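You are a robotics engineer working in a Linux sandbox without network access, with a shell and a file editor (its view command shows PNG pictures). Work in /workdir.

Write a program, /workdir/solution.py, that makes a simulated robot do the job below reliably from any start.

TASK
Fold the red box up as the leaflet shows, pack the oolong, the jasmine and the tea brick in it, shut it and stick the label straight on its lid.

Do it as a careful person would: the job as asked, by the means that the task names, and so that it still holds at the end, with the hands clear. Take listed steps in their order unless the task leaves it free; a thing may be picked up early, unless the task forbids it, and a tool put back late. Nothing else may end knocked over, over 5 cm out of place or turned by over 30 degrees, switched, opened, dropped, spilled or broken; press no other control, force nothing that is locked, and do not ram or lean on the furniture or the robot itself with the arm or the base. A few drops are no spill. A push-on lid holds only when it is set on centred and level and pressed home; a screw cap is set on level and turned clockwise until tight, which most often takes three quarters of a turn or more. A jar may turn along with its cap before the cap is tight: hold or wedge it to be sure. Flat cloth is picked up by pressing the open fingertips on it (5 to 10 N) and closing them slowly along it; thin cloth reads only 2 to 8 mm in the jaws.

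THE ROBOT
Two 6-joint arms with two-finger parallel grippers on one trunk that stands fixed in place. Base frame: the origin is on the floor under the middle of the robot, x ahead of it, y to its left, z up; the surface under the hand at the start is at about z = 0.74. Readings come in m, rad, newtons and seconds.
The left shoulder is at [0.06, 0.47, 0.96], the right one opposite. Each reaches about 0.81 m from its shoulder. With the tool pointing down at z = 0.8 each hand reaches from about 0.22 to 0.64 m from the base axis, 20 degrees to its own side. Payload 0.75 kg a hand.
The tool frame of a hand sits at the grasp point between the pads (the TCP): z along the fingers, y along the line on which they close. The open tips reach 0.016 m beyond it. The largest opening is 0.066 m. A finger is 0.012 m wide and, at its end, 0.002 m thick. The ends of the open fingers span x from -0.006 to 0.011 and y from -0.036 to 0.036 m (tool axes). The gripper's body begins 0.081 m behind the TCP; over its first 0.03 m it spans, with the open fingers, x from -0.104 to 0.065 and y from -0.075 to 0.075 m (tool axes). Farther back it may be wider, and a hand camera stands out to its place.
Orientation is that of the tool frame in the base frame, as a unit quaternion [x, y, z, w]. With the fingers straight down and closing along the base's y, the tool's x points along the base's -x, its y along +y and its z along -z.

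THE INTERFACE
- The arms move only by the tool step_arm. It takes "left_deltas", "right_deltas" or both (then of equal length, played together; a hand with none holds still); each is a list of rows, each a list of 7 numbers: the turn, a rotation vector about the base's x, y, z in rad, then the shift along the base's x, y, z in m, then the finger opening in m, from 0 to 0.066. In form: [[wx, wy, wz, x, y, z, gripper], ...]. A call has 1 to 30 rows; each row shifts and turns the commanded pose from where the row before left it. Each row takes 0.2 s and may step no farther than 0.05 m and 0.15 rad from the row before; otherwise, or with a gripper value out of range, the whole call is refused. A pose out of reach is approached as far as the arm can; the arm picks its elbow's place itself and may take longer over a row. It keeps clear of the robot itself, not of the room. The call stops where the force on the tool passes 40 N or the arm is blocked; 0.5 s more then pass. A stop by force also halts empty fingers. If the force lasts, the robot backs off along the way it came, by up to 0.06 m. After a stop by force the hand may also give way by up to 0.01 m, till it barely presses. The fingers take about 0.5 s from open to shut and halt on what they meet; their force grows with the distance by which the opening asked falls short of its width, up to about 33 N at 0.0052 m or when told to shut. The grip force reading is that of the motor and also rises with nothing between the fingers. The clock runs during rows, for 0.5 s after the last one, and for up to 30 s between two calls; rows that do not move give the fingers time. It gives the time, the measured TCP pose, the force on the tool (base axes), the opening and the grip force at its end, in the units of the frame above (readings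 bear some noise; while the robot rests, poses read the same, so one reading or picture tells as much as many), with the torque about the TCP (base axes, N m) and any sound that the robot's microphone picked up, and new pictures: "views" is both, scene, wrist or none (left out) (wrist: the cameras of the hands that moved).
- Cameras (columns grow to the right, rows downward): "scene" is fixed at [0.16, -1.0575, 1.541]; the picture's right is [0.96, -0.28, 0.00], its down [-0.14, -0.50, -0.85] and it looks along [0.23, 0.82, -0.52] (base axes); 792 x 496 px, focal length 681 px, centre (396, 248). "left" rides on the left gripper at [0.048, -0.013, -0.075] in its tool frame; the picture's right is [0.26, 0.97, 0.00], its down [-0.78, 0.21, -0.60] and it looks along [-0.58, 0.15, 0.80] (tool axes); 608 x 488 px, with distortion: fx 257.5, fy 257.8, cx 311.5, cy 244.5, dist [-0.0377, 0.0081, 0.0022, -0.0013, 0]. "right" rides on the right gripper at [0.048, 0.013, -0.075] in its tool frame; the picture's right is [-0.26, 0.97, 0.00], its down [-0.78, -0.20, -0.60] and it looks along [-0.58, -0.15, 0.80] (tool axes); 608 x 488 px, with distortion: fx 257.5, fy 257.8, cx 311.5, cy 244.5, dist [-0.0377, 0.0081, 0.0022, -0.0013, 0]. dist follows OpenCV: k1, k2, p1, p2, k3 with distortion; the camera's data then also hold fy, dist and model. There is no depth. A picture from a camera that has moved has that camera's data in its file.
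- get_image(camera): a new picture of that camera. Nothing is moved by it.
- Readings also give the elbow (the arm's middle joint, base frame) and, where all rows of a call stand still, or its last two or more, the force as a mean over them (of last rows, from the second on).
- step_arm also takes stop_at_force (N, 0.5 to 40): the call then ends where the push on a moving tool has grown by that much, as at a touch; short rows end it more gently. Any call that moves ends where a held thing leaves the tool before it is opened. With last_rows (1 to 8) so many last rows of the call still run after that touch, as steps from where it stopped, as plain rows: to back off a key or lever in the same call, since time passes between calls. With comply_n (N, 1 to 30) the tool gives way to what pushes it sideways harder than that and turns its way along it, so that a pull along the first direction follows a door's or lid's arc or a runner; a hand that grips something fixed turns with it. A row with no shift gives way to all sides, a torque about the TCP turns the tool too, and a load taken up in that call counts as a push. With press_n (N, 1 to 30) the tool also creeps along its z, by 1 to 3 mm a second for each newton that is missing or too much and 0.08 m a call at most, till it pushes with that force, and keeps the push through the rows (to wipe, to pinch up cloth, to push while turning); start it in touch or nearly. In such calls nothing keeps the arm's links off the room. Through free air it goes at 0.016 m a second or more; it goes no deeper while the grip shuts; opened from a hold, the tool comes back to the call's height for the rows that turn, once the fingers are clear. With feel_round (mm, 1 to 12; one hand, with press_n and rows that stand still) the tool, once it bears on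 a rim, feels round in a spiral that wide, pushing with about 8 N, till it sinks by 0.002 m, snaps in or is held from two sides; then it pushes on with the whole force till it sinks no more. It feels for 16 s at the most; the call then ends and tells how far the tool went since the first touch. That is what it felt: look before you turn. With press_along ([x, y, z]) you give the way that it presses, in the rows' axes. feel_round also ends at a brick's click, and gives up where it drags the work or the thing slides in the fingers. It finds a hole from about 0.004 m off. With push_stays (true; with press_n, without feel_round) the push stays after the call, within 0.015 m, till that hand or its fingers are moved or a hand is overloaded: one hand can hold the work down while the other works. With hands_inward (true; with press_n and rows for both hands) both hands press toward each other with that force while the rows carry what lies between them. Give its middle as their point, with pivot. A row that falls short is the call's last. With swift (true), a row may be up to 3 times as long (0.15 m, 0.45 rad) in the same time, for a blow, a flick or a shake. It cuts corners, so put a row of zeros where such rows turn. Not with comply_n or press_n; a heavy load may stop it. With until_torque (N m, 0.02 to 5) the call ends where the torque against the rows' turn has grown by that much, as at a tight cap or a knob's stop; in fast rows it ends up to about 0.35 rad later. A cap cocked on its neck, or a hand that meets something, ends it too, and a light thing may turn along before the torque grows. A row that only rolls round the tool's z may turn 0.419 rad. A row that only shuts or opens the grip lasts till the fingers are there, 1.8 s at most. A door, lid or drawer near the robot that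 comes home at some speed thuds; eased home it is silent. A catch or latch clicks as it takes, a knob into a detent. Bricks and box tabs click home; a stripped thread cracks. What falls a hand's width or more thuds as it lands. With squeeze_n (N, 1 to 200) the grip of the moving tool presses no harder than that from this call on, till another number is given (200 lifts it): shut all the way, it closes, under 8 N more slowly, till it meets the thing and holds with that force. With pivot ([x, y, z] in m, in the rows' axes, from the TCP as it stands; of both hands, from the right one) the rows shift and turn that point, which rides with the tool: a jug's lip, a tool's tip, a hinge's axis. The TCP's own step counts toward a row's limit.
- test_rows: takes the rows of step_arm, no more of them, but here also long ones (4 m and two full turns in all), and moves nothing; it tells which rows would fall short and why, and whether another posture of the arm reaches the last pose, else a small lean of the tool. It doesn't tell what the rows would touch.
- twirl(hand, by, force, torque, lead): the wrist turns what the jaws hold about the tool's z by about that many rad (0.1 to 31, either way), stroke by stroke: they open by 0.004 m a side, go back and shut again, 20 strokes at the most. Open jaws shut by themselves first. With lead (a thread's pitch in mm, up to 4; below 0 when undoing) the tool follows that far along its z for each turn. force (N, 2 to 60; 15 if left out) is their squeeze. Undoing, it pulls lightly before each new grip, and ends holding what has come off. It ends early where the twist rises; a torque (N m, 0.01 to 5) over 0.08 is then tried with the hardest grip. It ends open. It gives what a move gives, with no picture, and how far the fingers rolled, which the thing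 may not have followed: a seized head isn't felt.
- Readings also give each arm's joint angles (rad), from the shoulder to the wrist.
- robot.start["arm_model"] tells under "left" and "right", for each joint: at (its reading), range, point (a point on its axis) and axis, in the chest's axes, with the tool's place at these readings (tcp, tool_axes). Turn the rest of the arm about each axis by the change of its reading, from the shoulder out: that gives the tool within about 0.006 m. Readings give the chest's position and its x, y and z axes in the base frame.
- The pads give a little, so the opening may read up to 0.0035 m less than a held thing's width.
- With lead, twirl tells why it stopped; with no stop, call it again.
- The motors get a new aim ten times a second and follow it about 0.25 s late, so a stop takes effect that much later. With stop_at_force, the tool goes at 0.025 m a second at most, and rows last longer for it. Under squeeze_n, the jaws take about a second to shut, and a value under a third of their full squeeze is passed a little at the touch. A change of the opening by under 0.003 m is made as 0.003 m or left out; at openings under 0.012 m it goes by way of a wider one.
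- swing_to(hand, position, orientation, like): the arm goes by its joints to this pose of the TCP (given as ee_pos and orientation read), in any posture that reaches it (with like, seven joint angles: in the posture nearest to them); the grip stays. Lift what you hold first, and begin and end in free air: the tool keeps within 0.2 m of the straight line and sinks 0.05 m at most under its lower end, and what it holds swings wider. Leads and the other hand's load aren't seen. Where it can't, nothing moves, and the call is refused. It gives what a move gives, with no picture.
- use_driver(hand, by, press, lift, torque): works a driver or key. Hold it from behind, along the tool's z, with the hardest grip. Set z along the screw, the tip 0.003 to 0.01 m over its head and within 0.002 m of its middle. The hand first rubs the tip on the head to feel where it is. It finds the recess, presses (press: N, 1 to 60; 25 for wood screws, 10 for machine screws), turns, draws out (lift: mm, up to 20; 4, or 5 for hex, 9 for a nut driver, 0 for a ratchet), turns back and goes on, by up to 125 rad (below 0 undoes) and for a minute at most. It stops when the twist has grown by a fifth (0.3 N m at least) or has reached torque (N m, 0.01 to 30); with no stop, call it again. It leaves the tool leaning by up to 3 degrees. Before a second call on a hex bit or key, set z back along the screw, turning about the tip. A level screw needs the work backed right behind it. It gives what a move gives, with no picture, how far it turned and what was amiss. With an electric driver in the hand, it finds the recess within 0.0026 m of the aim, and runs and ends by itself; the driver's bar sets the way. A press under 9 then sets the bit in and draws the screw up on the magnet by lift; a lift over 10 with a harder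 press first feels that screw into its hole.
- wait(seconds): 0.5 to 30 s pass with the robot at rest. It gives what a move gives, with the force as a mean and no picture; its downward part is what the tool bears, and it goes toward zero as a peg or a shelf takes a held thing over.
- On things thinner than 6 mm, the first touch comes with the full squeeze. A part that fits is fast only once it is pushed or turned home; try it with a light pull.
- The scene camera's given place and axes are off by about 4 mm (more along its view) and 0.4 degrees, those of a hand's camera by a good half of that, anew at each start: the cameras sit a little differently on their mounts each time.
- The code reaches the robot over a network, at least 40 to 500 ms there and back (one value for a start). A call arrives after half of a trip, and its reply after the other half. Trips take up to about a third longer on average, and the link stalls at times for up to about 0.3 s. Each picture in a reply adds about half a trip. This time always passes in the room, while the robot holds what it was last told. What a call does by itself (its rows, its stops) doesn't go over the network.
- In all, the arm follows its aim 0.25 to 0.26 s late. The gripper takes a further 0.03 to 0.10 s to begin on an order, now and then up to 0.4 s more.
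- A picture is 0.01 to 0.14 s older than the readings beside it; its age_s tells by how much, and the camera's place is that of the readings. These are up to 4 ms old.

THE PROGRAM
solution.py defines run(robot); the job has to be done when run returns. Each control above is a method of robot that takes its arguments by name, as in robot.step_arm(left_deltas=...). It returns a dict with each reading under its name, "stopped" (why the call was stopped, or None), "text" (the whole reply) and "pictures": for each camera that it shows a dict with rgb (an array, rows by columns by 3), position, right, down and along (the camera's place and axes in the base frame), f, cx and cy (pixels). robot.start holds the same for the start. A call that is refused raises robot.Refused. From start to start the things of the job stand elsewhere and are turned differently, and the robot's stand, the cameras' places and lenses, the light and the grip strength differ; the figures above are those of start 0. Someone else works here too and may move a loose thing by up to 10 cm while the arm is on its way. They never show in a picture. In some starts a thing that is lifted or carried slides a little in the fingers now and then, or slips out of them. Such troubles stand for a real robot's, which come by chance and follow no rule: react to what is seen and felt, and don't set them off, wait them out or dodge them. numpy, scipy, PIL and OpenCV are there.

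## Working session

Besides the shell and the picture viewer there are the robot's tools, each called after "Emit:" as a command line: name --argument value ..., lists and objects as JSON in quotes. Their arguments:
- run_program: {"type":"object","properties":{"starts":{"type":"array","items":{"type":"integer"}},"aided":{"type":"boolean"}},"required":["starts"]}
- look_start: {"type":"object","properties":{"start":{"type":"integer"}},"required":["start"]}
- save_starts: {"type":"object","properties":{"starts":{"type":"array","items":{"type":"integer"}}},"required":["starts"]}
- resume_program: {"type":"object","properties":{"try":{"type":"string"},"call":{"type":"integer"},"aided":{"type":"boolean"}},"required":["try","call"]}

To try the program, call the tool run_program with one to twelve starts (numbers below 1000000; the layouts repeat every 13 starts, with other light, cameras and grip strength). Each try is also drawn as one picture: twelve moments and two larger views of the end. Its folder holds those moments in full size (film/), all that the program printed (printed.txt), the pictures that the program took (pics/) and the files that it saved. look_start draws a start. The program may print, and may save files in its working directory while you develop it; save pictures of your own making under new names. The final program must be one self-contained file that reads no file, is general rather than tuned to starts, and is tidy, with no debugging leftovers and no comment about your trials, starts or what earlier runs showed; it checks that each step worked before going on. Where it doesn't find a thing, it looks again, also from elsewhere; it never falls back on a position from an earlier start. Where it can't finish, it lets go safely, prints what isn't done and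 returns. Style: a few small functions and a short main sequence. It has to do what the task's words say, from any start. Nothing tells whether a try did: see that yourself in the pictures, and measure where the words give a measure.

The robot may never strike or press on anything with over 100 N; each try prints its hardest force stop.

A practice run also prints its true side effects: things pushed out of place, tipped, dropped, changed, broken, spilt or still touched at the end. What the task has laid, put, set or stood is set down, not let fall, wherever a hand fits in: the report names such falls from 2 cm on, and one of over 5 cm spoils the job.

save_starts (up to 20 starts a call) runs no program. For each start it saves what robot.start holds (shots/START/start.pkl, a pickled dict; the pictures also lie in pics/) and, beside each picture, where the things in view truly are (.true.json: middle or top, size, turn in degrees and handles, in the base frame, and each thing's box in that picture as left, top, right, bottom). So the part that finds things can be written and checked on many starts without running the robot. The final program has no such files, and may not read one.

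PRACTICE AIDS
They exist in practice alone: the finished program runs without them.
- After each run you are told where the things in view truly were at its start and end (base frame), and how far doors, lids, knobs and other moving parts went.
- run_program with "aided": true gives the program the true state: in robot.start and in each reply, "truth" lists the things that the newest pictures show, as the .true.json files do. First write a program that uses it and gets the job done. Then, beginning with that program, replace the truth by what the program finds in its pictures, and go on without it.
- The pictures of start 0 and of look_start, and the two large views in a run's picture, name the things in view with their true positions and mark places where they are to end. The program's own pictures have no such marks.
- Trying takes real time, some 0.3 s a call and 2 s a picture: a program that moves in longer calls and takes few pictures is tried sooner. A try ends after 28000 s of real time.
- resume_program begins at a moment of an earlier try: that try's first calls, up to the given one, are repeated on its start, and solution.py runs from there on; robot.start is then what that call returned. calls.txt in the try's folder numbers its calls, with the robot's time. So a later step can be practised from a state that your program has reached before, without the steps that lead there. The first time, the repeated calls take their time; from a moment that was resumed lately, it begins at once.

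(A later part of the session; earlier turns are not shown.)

```bash
cd /workdir; cat core.py vis.py room.py
```

```text
import re
from contextlib import suppress
import numpy as np, time, pickle, cv2
from scipy.spatial import KDTree
from scipy.spatial.transform import Rotation as Rot
from scipy.sparse.csgraph import dijkstra
np.set_printoptions(precision=1,suppress=True,linewidth=200)
TABLE=0.74
OPEN=0.066
UP=np.array([0,0,1.])
def rx(a): c,s=np.cos(a),np.sin(a); return np.array([[1,0,0],[0,c,-s],[0,s,c]])
def ry(a): c,s=np.cos(a),np.sin(a); return np.array([[c,0,s],[0,1,0],[-s,0,c]])
def rz(a): c,s=np.cos(a),np.sin(a); return np.array([[c,-s,0],[s,c,0],[0,0,1]])
def expm(w): return cv2.Rodrigues(np.asarray(w,float))[0]
def logm(R): return Rot.from_matrix(R).as_rotvec()
def wrap(a): return (a+np.pi)%(2*np.pi)-np.pi
def unit(v): v=np.asarray(v,float); return v/np.linalg.norm(v)
def frame(z,x):
    z=unit(z); x=np.array(x,float); x=unit(x-z*(x@z))
    return np.c_[x,np.cross(z,x),z]
def framey(z,y):
    z=unit(z); y=np.array(y,float); y=unit(y-z*(y@z))
    return np.c_[np.cross(y,z),y,z]
class Failed(Exception): pass
def cs(deg): return np.cos(np.radians(deg)),np.sin(np.radians(deg))
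# ---------------------------------------------------------------- arms
L1,L2,L3,BEND=np.hypot(0.06,0.3),0.3,0.1997,np.arctan2(0.06,0.3)
TOOL=np.array([[0,0,1.],[0,1,0],[-1,0,0]])
TIP=np.array([0.0035,0,0.016])
LO=np.array([-3.03,-1.8,0.3,-3.03,-1.8,-3.03]); HI=np.array([3.03,1.19,3.08,3.03,2.17,3.03])
def fk(side,q):
    R=rz(-side*q[0])@ry(q[1]); p=np.array([0.06,0.47*side,0.96])+R@np.array([0.06,0,0.3])
    R=R@ry(q[2]-np.pi/2); p=p+R[:,0]*L2
    R=R@rx(-side*q[3])@ry(q[4])@rx(-side*q[5]); p=p+R[:,0]*L3
    return p,R@TOOL
def ik(side,p,R,near):
    w=p-R[:,2]*L3-np.array([0.06,0.47*side,0.96])
    r=np.hypot(w[0],w[1]); c=(r*r+w[2]**2-L1*L1-L2*L2)/(2*L1*L2)
    if c>1: return None
    e=np.arccos(c)
    q0=-side*np.arctan2(w[1],w[0]); q1=np.arctan2(r,w[2])-np.arctan2(L2*np.sin(e),L1+L2*c)-BEND; q2=e+BEND
    M=(rz(-side*q0)@ry(q1+q2-np.pi/2)).T@R@TOOL.T
    b=np.arccos(np.clip(M[0,0],-1,1)); a=-side*np.arctan2(M[1,0],-M[2,0]); g=-side*np.arctan2(M[0,1],M[0,2])
    sols=[q for q in (np.array([q0,q1,q2,a,b,g]),np.array([q0,q1,q2,wrap(a+np.pi),-b,wrap(g+np.pi)])) if (q>LO).all() and (q<HI).all()]
    return min(sols,key=lambda q:np.abs(q-near).sum()) if sols else None
def levers(side,q):
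    """How the fingertips move with each joint, 6 by 3."""
    def tip(q): p,R=fk(side,q); return p+R@TIP
    p=tip(q)
    return np.array([(tip(q+d*1e-4)-p)/1e-4 for d in np.eye(6)])
def _slab(*rows): return np.array([(x,y,z) for z,x0,x1,y0,y1 in rows for x in (x0,x1) for y in (y0,y1)])/1000
FINGER=[_slab((17,-2,9.5,-1,4),(-9,-11,14.5,1,15)),_slab((-9,-11,14.5,1,15),(-45,-20,21,3,34),(-66,-20,21,3,36))]
SAG=np.array([0,0.035,0.04,0.06,0.012,0])
STIFF=np.array([43,265,227,10.4,37.1,10.4])
class Arm:
    def __init__(s,rig,name,side):
        s.rig,s.name,s.side=rig,name,side
        s.block=slice(0,15) if side>0 else slice(15,30)
        s.read(rig.robot.start)
        s.cmd=fk(side,s.q+SAG*levers(side,s.q)[:,2])
        s.dead=np.array([3,17,6.5,4,4,4])*1e-3; s.bias=np.zeros(6); s.way=np.zeros(6)
        s.aim=s.q.copy(); s.lead=s.q.copy(); s.grip=OPEN; s.push=np.zeros(3); s.load=0.; s.adrift=False
    def read(s,r):
        s.q=np.delete(r[s.name+'_joint angles'],2); s.width=r[s.name+'_gripper_width']; s.force=np.array(r[s.name+'_wrist_force']); s.torque=np.array(r.get(s.name+'_ft_torque',[0,0,0]))
    def tool(s,q,x=None):
        c=(s.rig.x if x is None else x)[s.block]; p,R=fk(s.side,q+c[:6])
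        return p+c[6:9],R
    def tip(s,q=None):
        p,R=s.tool(s.q if q is None else q)
        return p+R@TIP,R
    def solve(s,p,R,near=None):
        c=s.rig.x[s.block]; q=ik(s.side,p-R@TIP-c[6:9],R,s.aim if near is None else near)
        return None if q is None else q-c[:6]
    def plan(s,poses,step,turn,joint):
        """Joint aims and openings, one a row, through the given fingertip poses."""
        out=[]; q=s.aim; g0=s.grip; F0=s.push
        for pose in poses:
            p,R=pose[:2]; g=pose[2] if len(pose)>2 and pose[2] is not None else g0; F=np.array(pose[3],float) if len(pose)>3 else np.zeros(3); p0,R0=s.tip(q); w=logm(R@R0.T)
            end=s.solve(p,R,pose[4] if len(pose)>4 else q)
            if end is None: raise Failed(f'the {s.name} hand cannot reach {np.round(p*1000)}')
            if joint:
                n=int(np.ceil(max(np.abs(end-q)[:3].sum()*0.5/step,np.abs(end-q)[3:].max()/0.15,1)))
                fine=[s.tip(q+(end-q)*f) for f in np.linspace(0,1,n+1)]
                n=int(np.ceil(n*max(1,max(np.linalg.norm(logm(a[1]@b[1].T)) for a,b in zip(fine,fine[1:]))/turn)))
                qs=[q+(end-q)*(k+1)/n for k in range(n)]
            else:
                n=int(np.ceil(max(np.linalg.norm(p-p0)/step,np.linalg.norm(w)/turn,np.linalg.norm(F-F0)/3,1e-3))); qs=[]
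                for k in range(n):
                    f=(k+1)/n; q=s.solve(p0+(p-p0)*f,expm(w*f)@R0,q)
                    if q is None: raise Failed(f'the {s.name} hand cannot get to {np.round(p*1000)}')
                    qs.append(q)
            out+=[(a,g0+(g-g0)*(k+1)/n,F0+(F-F0)*(k+1)/n) for k,a in enumerate(qs)]; q=qs[-1]; g0=g; F0=F
        return out
    def follow(s,q,poses):
        """The joint angles along the poses from q on, or None where the wrist cannot follow them."""
        qs=[q]
        for a,b in zip(poses,poses[1:]):
            w=logm(b[1]@a[1].T); n=int(max(np.linalg.norm(w)/.12,np.linalg.norm(b[0]-a[0])/.025))+1
            for f in np.arange(1,n+1)/n:
                qs.append(s.solve(a[0]+f*(b[0]-a[0]),expm(f*w)@a[1],qs[-1]))
                if qs[-1] is None or np.abs(qs[-1]-qs[-2]).max()>1: return None
        qs=np.array(qs)
        return qs if (qs>LO).all() and (qs<HI).all() else None
    def postures(s,poses):
        q=s.solve(*poses[0][:2])
        return [] if q is None else [qs for qs in (s.follow(q,poses),s.follow(flipped(q),poses)) if qs is not None]
    def posture(s,poses):
        """Joint angles for the first pose from which the wrist can follow the rest without turning over."""
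        options=s.postures(poses)
        if not options: raise Failed(f'the {s.name} hand cannot make the move from {np.round(poses[0][0]*1000)}')
        return min(options,key=lambda qs:np.abs(qs[0]-s.aim).sum()+3*(qs[0,4]<0)+20*max(0,np.abs(qs[:,[3,5]]).max()-2.75))[0]
    def swing(s,q):
        """By the joints to q, which also gives the arm a known command again. Returns False if that is refused."""
        J=levers(s.side,q); s.way=np.sign(q-s.q); p,R=fk(s.side,q+SAG*J[:,2]+s.bias+s.dead*s.way)
        try: r=s.rig.robot.swing_to(hand=s.name,position=p.tolist(),orientation=Rot.from_matrix(R).as_quat().tolist(),like=np.insert(q,2,0).tolist())
        except s.rig.robot.Refused: return False
        s.read(r); s.cmd,s.aim,s.lead,s.push,s.adrift=(p,R),q.copy(),q.copy(),np.zeros(3),False
        if r['stopped']: s.resync(); raise Failed(f'the {s.name} hand met something on its way')
        return True
    def row(s,q,g,F):
        """One row of step_arm, led by the joints' friction and sag."""
        J=levers(s.side,q); lead=q+J@F/STIFF
        s.way=np.clip(s.way+(lead-s.lead)/0.0015,-1,1); s.aim,s.lead,s.grip,s.push=q,lead,g,F
        p,R=fk(s.side,lead+SAG*J[:,2]+s.bias+s.dead*s.way)
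        w,d=logm(R@s.cmd[1].T),p-s.cmd[0]
        w*=min(1,0.149/max(np.linalg.norm(w),1e-9)); d*=min(1,0.049/max(np.linalg.norm(d),1e-9))
        s.cmd=(s.cmd[0]+d,expm(w)@s.cmd[1])
        return [*w,*d,float(np.clip(g,0,OPEN))]
    def resync(s):
        s.cmd=fk(s.side,s.q+SAG*levers(s.side,s.q)[:,2]); s.aim=s.q.copy(); s.lead=s.q.copy(); s.push=np.zeros(3); s.way[:]=0; s.adrift=True
    def learn(s):
        if s.adrift: return
        e=s.aim-s.q
        if np.abs(e[[3,5]]).max()>0.025 and abs(s.q[4])<0.45: e[[3,5]]=0
        e=np.clip(e,-0.015,0.015)*(np.abs(s.way)>0.99)
        s.bias+=0.6*e; s.dead=np.clip(s.dead+0.2*e*s.way,0.001,0.025)
    def at(s,u,v,w): return s.rig.at(-s.side*u,v,w)
    def dir(s,u,v,w): return s.rig.box()[0]@unit([-s.side*u,v,w])
    def pose(s,point,back,camera,grip=None,push=(0,0,0)):
        return s.at(*point),frame(-s.dir(*back),s.dir(*camera)),grip,s.dir(*push)*np.linalg.norm(push) if any(push) else np.zeros(3)
    def error(s): return s.tip()[0]-s.tip(s.aim)[0]
class Rig:
    def __init__(s,robot):
        s.robot=robot; s.reply=robot.start
        arm=[0.02,0.01,0.012,0.045,0.025,0.04]+[0.004]*3+[0.0025]*3+[0.003]*3
        s.x=np.zeros(39); s.P=np.diag(np.array(arm*2+[0.006]*3+[0.006]*3+[0.02,0.02,0.1])**2)
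        s.left,s.right=Arm(s,'left',1),Arm(s,'right',-1); s.arms=(s.left,s.right)
        s.ang={}; s.fixed={}; s.things={}; s.goal=None; s.locked=[]; s.clicked=s.filled=s.labelled=False
    def other(s,a): return s.left if a is s.right else s.right
    def call(s,rows,**options):
        """One step_arm call; returns why it was stopped, if it was."""
        try: reply=s.robot.step_arm(views='none',**{a.name+'_deltas':r for a,r in rows.items()},**options)
        except s.robot.Refused as refusal:
            for a in rows: a.resync()
            raise Failed(f'a move was refused: {refusal}') from refusal
        s.clicked|='click' in reply['text']
        for a in s.arms: a.read(reply)
        short='out of reach' in reply['text'] and any(np.linalg.norm(a.error())>.02 for a in rows)
        why='a hand falls short of its aim' if short else reply['stopped']
        for a in s.arms:
            if why and (a in rows or 'force' in why): a.resync()
            if abs(a.q[3]-a.aim[3])>2.4: a.aim,a.lead=flipped(a.aim),flipped(a.lead)
        return why
    def move(s,paths,step=0.025,turn=0.11,joint=False,free=True,hold=0,**options):
        """Take the fingertips through poses (point, axes, opening, push); free says that they touch nothing."""
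        plans={a:a.plan(p if isinstance(p,list) else [p],step,turn,joint) for a,p in paths.items()}
        done,n=0,max(map(len,plans.values()))+hold
        while done<n:
            end=min(n,done+30)
            why=s.call({a:[a.row(*p[min(i,len(p)-1)]) for i in range(done,end)] for a,p in plans.items()},**options)
            if why and ('left the tool' not in why or any(a.load for a in plans)): raise Failed(why)
            done=done+max(1,int(re.search(r'row (\d+)',why)[1])) if why else end
        if free:
            for a in plans: a.learn()
        else: s.loosen(.001,.007)
    def dwell(s,seconds):
        """Keep still, so that a fold that is held takes its set."""
        s.robot.wait(seconds=seconds)
    def settle(s,a,tol=0.0012,tries=3):
        for _ in range(tries):
            if np.linalg.norm(a.error())<tol: break
            e=a.aim-a.q; a.way=np.where(np.abs(e)>0.0015,np.sign(e),a.way*0.5)
            s.call({a:[a.row(a.aim,a.grip,a.push)]}); a.learn()
    # ------------------------------------------------------------ seeing
    def box(s,x=None):
        b=(s.x if x is None else x)[36:]
        return rz(b[2]),np.array([b[0],b[1],TABLE+CARD/2])
    def at(s,u,v,w=0.):
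        R,t=s.box()
        return t+R@np.array([u,v,w])/1000-UP*CARD/2
    def local(s,p):
        R,t=s.box()
        return (p-t+UP*CARD/2)@R*1000
    def camera(s,view,x):
        if view.arm is None: return view.p0+x[30:33],expm(x[33:36])@view.R0
        a=view.arm; c=x[a.block]; p0,R0=fk(a.side,view.q); p,R=a.tool(view.q,x)
        return p+R@((view.p0-p0)@R0+c[9:12]),R@expm(c[12:15])@R0.T@view.R0
    def look(s,arm=None,pic=None):
        name=arm.name if arm else 'scene'
        if pic is None:
            pic=s.robot.get_image(camera=name)['pictures'][name]
        v=View(pic); v.arm=arm; v.q=arm.q.copy() if arm else None; v.p0,v.R0=v.p,v.R
        v.p,v.R=s.camera(v,s.x)
        if arm:
            p,R=arm.tool(v.q)
            for k in (1,-1):
                for part in FINGER: v.hidden|=v.hull(p+((part+[0,arm.width/2,0])*[1,k,1])@R.T)
        shade(v,v.hull([s.at(*corner) for corner in CUBE*(78,44,22)+(0,0,28)])*s.filled)
        v.classify(v.shades['contents']>.5)
        return v
    def match(s,views,box,ang):
        """How much of the red in the views a box in this place and fold accounts for."""
        poses=panel_poses(ang); R,t=s.box(np.r_[s.x[:36],box])
        return np.mean([(v.kind*cover(v,v.R.T@R,(t-v.p)@v.R,poses)).sum()/max((v.kind>0).sum(),200) for v in views])
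    def search(s,views,box,free,reach,given={}):
        names=list(free); ang={**s.ang,**given}; x=np.r_[box,[ang.get(n,0.) for n in names]]; x0=x.copy(); spread=np.array([free[n] for n in names],float)
        def score(x): return s.match(views,x[:3],{**ang,**dict(zip(names,x[3:]))})-0.002*np.sum(((x-x0)[3:]/spread)**2)
        step=np.r_[reach,reach,reach/0.12,spread]; best=score(x)
        while step[0]>0.0008:
            start=x
            for d in np.diag(step):
                for y in (x+d,x-d):
                    c=score(y)
                    if c>best: x,best=y,c; break
            if x is start: step/=2
            elif (c:=score(2*x-start))>best: x,best=2*x-start,c
        return best,x[:3],dict(zip(names,x[3:]))
    def jacobian(s,fun):
        y=fun(s.x)
        return y,np.stack([(fun(s.x+d*1e-5)-y)/1e-5 for d in np.eye(len(s.x))],1)
    def update(s,H,S,dy,C):
        K=s.P@H.T@np.linalg.inv(S); s.x=s.x+K@dy; s.P=s.P-K@(S-C)@K.T
    def loosen(s,shift,turn):
        s.P[36:,36:]+=np.diag([shift,shift,turn])**2
    def track(s,view,free={},commit=True):
        view.p,view.R=s.camera(view,s.x); Rb,tb=s.box()
        A0,o0=view.R.T@Rb,(tb-view.p)@view.R
        def rel(x):
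            (p,R),(Rb,tb)=s.camera(view,x),s.box(x); D=R.T@Rb@A0.T
            return np.r_[logm(D),(tb-p)@R-D@o0]
        _,H=s.jacobian(rel)
        S=H@s.P@H.T+np.diag([0.005]*3+[0.0008]*3 if view.arm else [0.0003]*3+[0.0003]*3)**2
        f=fit_box(view,A0,o0,S,s.ang,free)
        if f and commit and f['n']>=15:
            s.update(H,S,f['x'][:6],f['cov'][:6,:6]); s.ang=f['ang']; view.p,view.R=s.camera(view,s.x)
        return f
    def fit_fingers(s,view):
        a=view.arm; f=np.linspace(.15,.85,8)[:,None]; P=[]; side=[]
        for k in (1,-1):
            A,B=np.array([8.4,32.4*k,16]),np.array([-1,32.4*k,16]); O=A+[0,2.9*k,0]
            for p,q in ((O+[5.1,10.7*k,-25],O),(A,B),(B,B+[-9.2,2.6*k,-25])): P.append(p+f*(q-p)); side.append(k)
        P=np.array(P)/1000
        def pixels(x):
            p,R=a.tool(view.q,x); c,Rc=s.camera(view,x)
            return view.pix((p+P@R.T-c)@Rc)
        px=pixels(s.x); t=px[:,-1]-px[:,0]; t*=(np.array(side)/np.linalg.norm(t,axis=1))[:,None]
        N=np.repeat(np.c_[-t[:,1],t[:,0]],len(f),0); px=px.reshape(-1,2)
        y,H=s.jacobian(lambda x:(pixels(x).reshape(-1,2)*N).sum(1)); S0=H@s.P@H.T; r=np.zeros(len(y))
        for reach in (22,12,6,3):
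            d=np.arange(-reach,reach+.1,.5); L=px[:,None]+N[:,None]*(r[:,None]+d)[...,None]
            b0,b1=sample(view.bright,L-N[:,None]),sample(view.bright,L+N[:,None]); sc=(b1-b0)*(b0<90)
            z=r+d[sc.argmax(1)]
            for c in (reach,reach/2,reach/4):
                noise=np.diag(np.where(sc.max(1)>12,1.+(c/3)**2,1e6)*(1+((z-r)/c)**2)**2); r=S0@np.linalg.solve(S0+noise,z)
        K=s.P@H.T@np.linalg.inv(S0+noise); s.x=s.x+K@z; s.P=s.P-K@H@s.P
        return int((np.abs(z-r)<1).sum())
# ---------------------------------------------------------------- the blank
CARD=0.0026
def _mirror(poly): return [(-u,v) for u,v in poly][::-1]
def _sym(half): return half+_mirror(half)
def _flip(poly): return [(u,-v) for u,v in poly][::-1]
_EAR=[(90,54.5),(135,54.5),(138.5,58),(138.5,85),(114,100),(90,101)]
_SIDE={'outer':('base',93.3,[(93.3,-52.7),(144.3,-52.7),(144.3,52.7),(93.3,52.7)]),
       'top':('outer',144.3,[(144.3,-49.7),(151,-49.5),(151,49.5),(144.3,49.7)]),
       'inner':('top',151,[(151,-49.5),(201,-46.5),(201,46.5),(151,49.5)]),
       'bear':('back',90,_EAR),'fear':('front',90,_flip(_EAR)),
       'wing':('lid',82.5,[(82.5,105),(94,109.5),(108,121.5),(118,135),(126,150),(126,184),(82.5,198)])}
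PANELS={'base':(None,None,None,_sym([(93.3,-51.5),(93.3,51.5)])),
        'front':('base',(0,-51.5),(-1,0,0),_sym([(0,-92),(7.8,-95.2),(11,-103),(90,-103),(90,-51.5)])),
        'back':('base',(0,51.5),(1,0,0),_sym([(90,51.5),(90,102.1)])),
        'lid':('back',(0,102.1),(1,0,0),_sym([(82.5,102.1),(82.5,202)])),
        'tuck':('lid',(0,202),(1,0,0),_sym([(78.5,202),(78.5,229.5),(76,239),(69,246.5),(58.5,249.5)]))}
for _n,(_p,_u,_poly) in _SIDE.items():
    for _s,_k in ((1,'R'),(-1,'L')):
        PANELS[_n+_k]=(_p+_k if _p in _SIDE else _p,(_s*_u,0),(0,-_s,0),_poly if _s>0 else _mirror(_poly))
def panel_poses(ang):
    T={}
    for n,(par,piv,axis,_) in PANELS.items():
        if par is None: T[n]=(np.eye(3),np.zeros(3)); continue
        Rp,tp=T[par]; a=np.radians(ang.get(n,0.)); R=rx(a*axis[0]) if axis[0] else ry(a*axis[1]); c=np.array([*piv,0])/1000
        T[n]=(Rp@R,tp+Rp@(c-R@c))
    return T
def _samples(step=4.):
    S=[]
    for k,(n,(_,_,_,poly)) in enumerate(PANELS.items()):
        P=np.array(poly,float)
        for a,b in zip(P,np.roll(P,-1,0)):
            L=np.linalg.norm(b-a)
            if L<3: continue
            m=max(1,int(L/step)); t=(b-a)/L
            for f in (np.arange(m)+.5)/m: S.append([k,*((a+f*(b-a))/1000),*t])
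    return np.array(S)
SAMPLES=_samples(); SK=SAMPLES[:,0].astype(int)
def model_points(ang):
    T=panel_poses(ang); Rs=np.array([T[n][0] for n in PANELS])[SK]; ts=np.array([T[n][1] for n in PANELS])[SK]
    return ts+np.einsum('nij,nj->ni',Rs[:,:,:2],SAMPLES[:,1:3]),np.einsum('nij,nj->ni',Rs[:,:,:2],SAMPLES[:,3:5]),Rs[:,:,2]
class View:
    def __init__(s,pic):
        s.rgb=np.asarray(pic['rgb']); s.p=np.array(pic['position'],float)
        U,_,Vt=np.linalg.svd(np.array([pic['right'],pic['down'],pic['along']]).T); s.R=U@Vt
        s.f=np.array([pic['f'],pic.get('fy',pic['f'])]); s.c=np.array([pic['cx'],pic['cy']])-0.5; s.dist=pic.get('dist',[0]*5)
        s.h,s.w=s.rgb.shape[:2]
        im=cv2.GaussianBlur(s.rgb.astype(np.float32),(0,0),0.8); s.im=im
        r,g,b=np.moveaxis(im+6,2,0)
        s.redness=np.log(r/g)-0.35*np.log(g/b)
        s.bright=im.max(2); s.lit=((s.bright>42)|((s.bright>20)&(s.redness>0.65))).astype(np.uint8); s.hidden=np.zeros((s.h,s.w),np.uint8)
    def hull(s,points):
        mask=np.zeros((s.h,s.w),np.uint8)
        return cv2.fillConvexPoly(mask,cv2.convexHull(np.clip(s.project(points),-1e4,1e4).astype(np.int32)),1)
    def classify(s,contents):
        """Mark what is red with 1 and what is plainly not the box or in it with -1, at a quarter of the size."""
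        kind=np.where(s.redness>0.43,1.,np.where((s.bright>70)&(contents==0),-1.,0.))*s.lit*(s.hidden==0)
        s.kind=cv2.resize(kind.astype(np.float32),(s.w//4,s.h//4),interpolation=cv2.INTER_AREA)
    def pix(s,Q):
        z=np.maximum(Q[...,2],0.005); x=Q[...,0]/z; y=Q[...,1]/z; k1,k2,p1,p2,_=s.dist
        r=np.minimum(x*x+y*y,4.); g=1+k1*r+k2*r*r
        cx,cy=np.clip(x,-2,2),np.clip(y,-2,2)
        return np.stack([x*g+2*p1*cx*cy+p2*(r+2*cx*cx),y*g+p1*(r+2*cy*cy)+2*p2*cx*cy],-1)*s.f+s.c
    def project(s,P): return s.pix((np.asarray(P)-s.p)@s.R)
    def rays(s,px):
        px=np.asarray(px,float).reshape(-1,2); t=(px-s.c)/s.f; x=t.copy()
        for _ in range(6): x+=t-(s.pix(np.c_[x,np.ones(len(x))])-s.c)/s.f
        return np.c_[x,np.ones(len(x))]@s.R.T
    def on_plane(s,px,z):
        d=s.rays(px); return s.p+d*((z-s.p[2])/d[:,2])[:,None]
def sample(img,px):
    return cv2.remap(img,px[...,0].astype(np.float32),px[...,1].astype(np.float32),cv2.INTER_LINEAR,borderMode=cv2.BORDER_REPLICATE)
def silhouette(view,Q,N):
    m=np.zeros((view.h,view.w),np.uint8)
    for side in (-1,0,1):
        q=Q+side*N*CARD/2; px=np.clip(view.pix(q)*8,-1e5,1e5).astype(np.int32)
        for k in range(len(PANELS)):
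            a=px[(SK==k)&(q[:,2]>0.01)]
            if len(a)>2: cv2.fillPoly(m,[a],1,shift=3)
    return m
def edge_matches(view,A,o,ang,reach):
    P,T,N=model_points(ang); Q,T,N=P@A.T+o,T@A.T,N@A.T
    px=view.pix(Q); t=view.pix(Q+T*1e-3)-px; t/=np.linalg.norm(t,axis=1)[:,None]+1e-9
    n=np.c_[t[:,1],-t[:,0]]
    n*=-np.sign(((view.pix(Q+np.cross(N,T)*1e-3)-px)*n).sum(1))[:,None]
    side=np.sign(((view.pix(Q+N*1e-3)-px)*n).sum(1))
    px=view.pix(Q+side[:,None]*N*CARD/2)
    i=np.flatnonzero((Q[:,2]>0.02)&(px>3).all(1)&(px<[view.w-4,view.h-4]).all(1))
    if len(i): i=i[sample(silhouette(view,Q,N).astype(np.float32),px[i,None]+n[i,None]*np.array([2.2,3.5,5.])[:,None]).max(1)<0.3]
    if len(i)==0: return i,side[i],n[i],px[i]
    d=np.arange(-reach-4,reach+4.1,1.); line=px[i,None]+n[i,None]*d[:,None]
    red=sample(view.redness,line)
    lit=(sample(view.lit,line)>0)&(sample(view.hidden,line)==0)&(line>0).all(2)&(line<[view.w-1,view.h-1]).all(2)
    a,b=red[:,:-8],red[:,8:]; slope=np.maximum(red[:,3:-5]-red[:,5:-3],0)
    good=(np.maximum(a,red[:,2:-6])>0.5)&(np.minimum(b,red[:,6:-2])<0.36)&(a>0.36)&lit[:,:-8]&lit[:,8:]
    score=np.where(good,slope/(1+(d[4:-4]/reach)**2),0)
    j=score.argmax(1); found=score.max(1)>0.04
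    w=np.where(np.abs(np.arange(score.shape[1])-j[:,None])<=2,slope**2,0)+1e-12
    off=(w*d[4:-4]).sum(1)/w.sum(1)
    i,off=i[found],off[found]
    return i,side[i],n[i],px[i]+n[i]*off[:,None]
def fit_box(view,A0,o0,S,ang,free):
    """Box pose in the camera's axes and the free fold angles, from the red outline."""
    names=list(free); x=np.zeros(6+len(names)); prior=np.zeros((len(x),len(x)))
    prior[:6,:6]=np.linalg.inv(S); prior[6:,6:]=np.diag([free[n]**-2. for n in names]); eps=np.r_[[1e-5]*6,[1e-3]*len(names)]
    def state(x):
        D=expm(x[:3])
        return D@A0,D@o0+x[3:6],{**ang,**{n:ang.get(n,0)+x[6+k] for k,n in enumerate(names)}}
    for reach in (36,28,20,14,10,7,5,4,3):
        i,side,n,tgt=edge_matches(view,*state(x),reach)
        if len(i)<12: return None
        def res(x):
            A,o,a=state(x); P,_,N=model_points(a)
            return ((view.pix((P[i]+side[:,None]*N[i]*CARD/2)@A.T+o)-tgt)*n).sum(1)
        r0=res(x); J=np.stack([(res(x+d)-r0)/e for e,d in zip(eps,np.diag(eps))],1); dx=np.zeros(len(x))
        for it in range(5):
            c=max(0.8,reach/(2+it)); w=1/(1+((r0+J@dx)/c)**2)**2/(c*c*8)
            H=J.T@(J*w[:,None])+prior; dx=-np.linalg.solve(H,J.T@(w*r0)+prior@x)
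        x=x+dx; r=r0+J@dx
    A,o,a=state(x); cov=np.linalg.inv(H)
    return dict(A=A,o=o,ang=a,n=int((np.abs(r)<1.5).sum()),rms=float(np.sqrt(np.mean(np.minimum(r*r,4)))),cov=cov,x=x,sd={n:cov[6+k,6+k]**.5 for k,n in enumerate(names)})
def _corners(poly,step=20.):
    P=np.array(poly,float)
    return np.vstack([np.linspace(a,b,int(np.linalg.norm(b-a)/step)+1,endpoint=False) for a,b in zip(P,np.roll(P,-1,0))])/1000
CORNERS={n:_corners(p[3]) for n,p in PANELS.items()}
def cover(view,A,o,poses):
    """The box as this view would show it, at a quarter of the picture's size."""
    m=np.zeros(view.kind.shape,np.uint8)
    Q=np.vstack([CORNERS[n]@R[:,:2].T+t for n,(R,t) in poses.items()])@A.T+o
    px=np.clip((view.pix(Q)-1.5)*2,-1e5,1e5).astype(np.int32); k=0
    for C in CORNERS.values():
        a=px[k:k+len(C)][Q[k:k+len(C),2]>0.01]; k+=len(C)
        if len(a)>2: cv2.fillPoly(m,[a],1,shift=3)
    return m
# ---------------------------------------------------------------- keeping clear
def grid(lo,hi,step):
    return np.stack(np.meshgrid(*[np.linspace(a,b,int((b-a)/step)+2 if b>a else 1) for a,b in zip(lo,hi)],indexing='ij'),-1).reshape(-1,len(lo))
def _sheet(poly):
    P=np.array(poly,np.float32); inner=[p for p in grid(P.min(0),P.max(0),16) if cv2.pointPolygonTest(P,tuple(map(float,p)),True)>4]
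    return np.vstack([_corners(poly,8.),np.reshape(inner,(-1,2))/1000])
SHEETS={n:_sheet(p[3]) for n,p in PANELS.items()}
CUBE=grid((-1,-1,-1),(1,1,1),3)
def hand_parts(side,width):
    """Middles and half sizes of the blocks that enclose a hand, in its tool axes; the fingers come last."""
    h=width*500
    B=[(-22,22,-75,75,-105,-81),(-28,28,-32,32,-215,-105),(-104,-22,-22,22,-135,-84),(22,65,-13*side-14,-13*side+14,-98,-70)]
    for x0,x1,t,z0,z1 in ((-20,20,34,-81,-55),(-16,17,26,-55,-30),(-12,15,17,-30,-9),(-7,12,10,-9,6),(-3,10,4,6,16)):
        B+=[(x0,x1,h,h+t,z0,z1),(x0,x1,-h-t,-h,z0,z1)]
    B=np.reshape(B,(-1,3,2))/1000
    return B.mean(2),np.ptp(B,axis=2)/2
def hand_points(a,q,width):
    p,R=a.tool(q); mid,half=hand_parts(a.side,width)
    return p+np.vstack([m+grid(-h,h,.022) for m,h in zip(mid,half)])@R.T
def box_points(g,ang,skip=()):
    Rb,tb=g.box()
    P=[SHEETS[n]@R[:,:2].T+t for n,(R,t) in panel_poses(ang).items() if n not in skip and (R[2,2]<.999 or t[2]>.002)]
    return np.vstack([np.zeros((0,3)),*P])@Rb.T+tb
def gaps(a,q,width,points):
    """How far each block of the hand stays from the points, the table and the robot's own platform."""
    p,R=a.tool(q); mid,half=hand_parts(a.side,width)
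    L=(points-p)@R; L=L[(np.abs(L+[.02,0,.1])<[.15,.14,.18]).all(1)]
    C=p+(mid[:,None]+half[:,None]*CUBE)@R.T
    d=np.minimum(C[...,2]-TABLE,np.maximum(C[...,0]-.174,C[...,2]-.856)).min(1)
    if len(L): d=np.minimum(d,np.linalg.norm(np.maximum(np.abs(L[:,None]-mid)-half,0),axis=2).min(0))
    return np.minimum(d,.06)
def obstacles(g,a):
    b=g.other(a)
    return np.vstack([box_points(g,g.ang),hand_points(b,b.q,b.width),*g.fixed.values()])
def flipped(q): return np.r_[q[:3],wrap(q[3]+np.pi),-q[4],wrap(q[5]+np.pi)]
def turns_over(qa,qb): return qa[4]*qb[4]<0 or (min(abs(qa[4]),abs(qb[4]))<.25 and abs(qa[3]-qb[3])>.5)
def aloof(q):
    """The posture with the same wrist angles, but high up by the arm's own shoulder."""
    return np.r_[.6,-.1,1.4,q[3:]]
def waypoints(a,goal):
    """Postures by way of which a hand may get from where it is to goal."""
    nodes=[a.aim,goal]
    for q in (a.aim,goal):
        p,R=a.tip(q); home=unit(homeward(a,p))
        nodes+=[a.solve(p+d,R,q) for d in (UP*.05,UP*.12,-R[:,2]*.07,(-.03,0,.04),UP*.08+home*.08,UP*.16+home*.12)]
    nodes+=[np.array([q0,-.1,1.5,0,q4,0]) for q0 in (.4,.8) for q4 in (1.2,.5,-.5)]
    nodes+=[aloof(a.aim),aloof(goal)]
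    return [q for q in nodes if q is not None]
def shortest(cost,free):
    """The cheapest chain from node 0 to node 1 all of whose steps are free, or None."""
    known=set()
    while True:
        length,before=dijkstra(np.where(np.isfinite(cost),cost,0),indices=0,return_predecessors=True)
        if np.isinf(length[1]): return None
        chain=[1]
        while chain[0]: chain.insert(0,before[chain[0]])
        for step in zip(chain,chain[1:]):
            if step not in known and not free(*step): cost[step]=np.inf; break
            known.add(step)
        else: return chain
def route(g,a,goal,width):
    """The shortest chain of joint moves to goal, by way of raised poses, that keeps clear of everything."""
    points=obstacles(g,a); width=max(width,a.grip)
    def gap(q):
        d=gaps(a,q,width,points).min(); p=a.tip(q)[0]
        return min(d,p[2]-TABLE-.03,np.linalg.norm(points-p,axis=1).min()-a.load) if a.load else d
    nodes=np.array(waypoints(a,goal)); room=[gap(q) for q in nodes]
    def free(i,j):
        qa,qb=nodes[i],nodes[j]; n=int(np.abs(qb-qa)@[30,30,20,10,12,6])+2
        want=margin+.018*turns_over(qa,qb)
        return all(gap(qa+(qb-qa)*k/n)>min(want,room[i]+growth*k,room[j]+growth*(n-k))-.004 for k in range(1,n))
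    for margin,growth in ((.022,.002),(.014,.001),(.008,0)):
        cost=np.abs(nodes[:,None]-nodes)@[3,3,2,1,1,.5]+.3
        cost[:,[k>1 and d<margin for k,d in enumerate(room)]]=np.inf
        if chain:=shortest(cost,free): return nodes[chain[1:]]
    raise Failed(f'the {a.name} hand finds no free way')
def go_to(g,a,goal,width):
    """Follow the route to a posture; returns False if the robot refuses a swing on it."""
    way=[]
    def run():
        if way: g.move({a:[(*a.tip(q),width,np.zeros(3),q) for q in way]},step=.045,turn=.14,joint=True)
        way.clear()
    for q in route(g,a,goal,width):
        if a.adrift or turns_over(way[-1] if way else a.aim,q):
            run()
            if not a.swing(q): return False
        else: way.append(q)
    if not way and abs(a.grip-width)>.002: way.append(goal)
    run()
    return True
def travel(g,a,pose,then=()):
    """Through free air to a pose, in a posture from which the hand can go on to the poses in then."""
    goal=a.posture([pose,*then]); width=a.grip if pose[2] is None else pose[2]
    if not go_to(g,a,goal,width):
        a.adrift=False
        if not all(go_to(g,a,q,width) for q in (aloof(a.aim),aloof(goal),goal)): raise Failed(f'the {a.name} arm finds no way round')
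    if np.linalg.norm(a.error())>.01: a.swing(goal)
def ease(qs):
    """Degrees that the joints keep from their limits, a straight elbow and a straight wrist."""
    d=np.degrees(qs)
    return min(d[:,2].min()-40,np.abs(d[:,4]).min()-10,(np.degrees(HI)-d)[:,[1,2,4]].min()*1.5,(d-np.degrees(LO))[:,4].min()*1.5,172-np.abs(d[:,[3,5]]).max())
def merit(a,poses,points,width):
    """The least margin, in mm or degrees, with which the hand can go through the poses."""
    options=a.postures(poses)
    if not options: return -50.
    qs=max(options,key=ease); d=np.array([gaps(a,q,width,points) for q in qs])*1000
    return min(ease(qs),d[:,:4].min()-4,d[:,4:-4].min()+8,d[:,-4:].min()+14)
```

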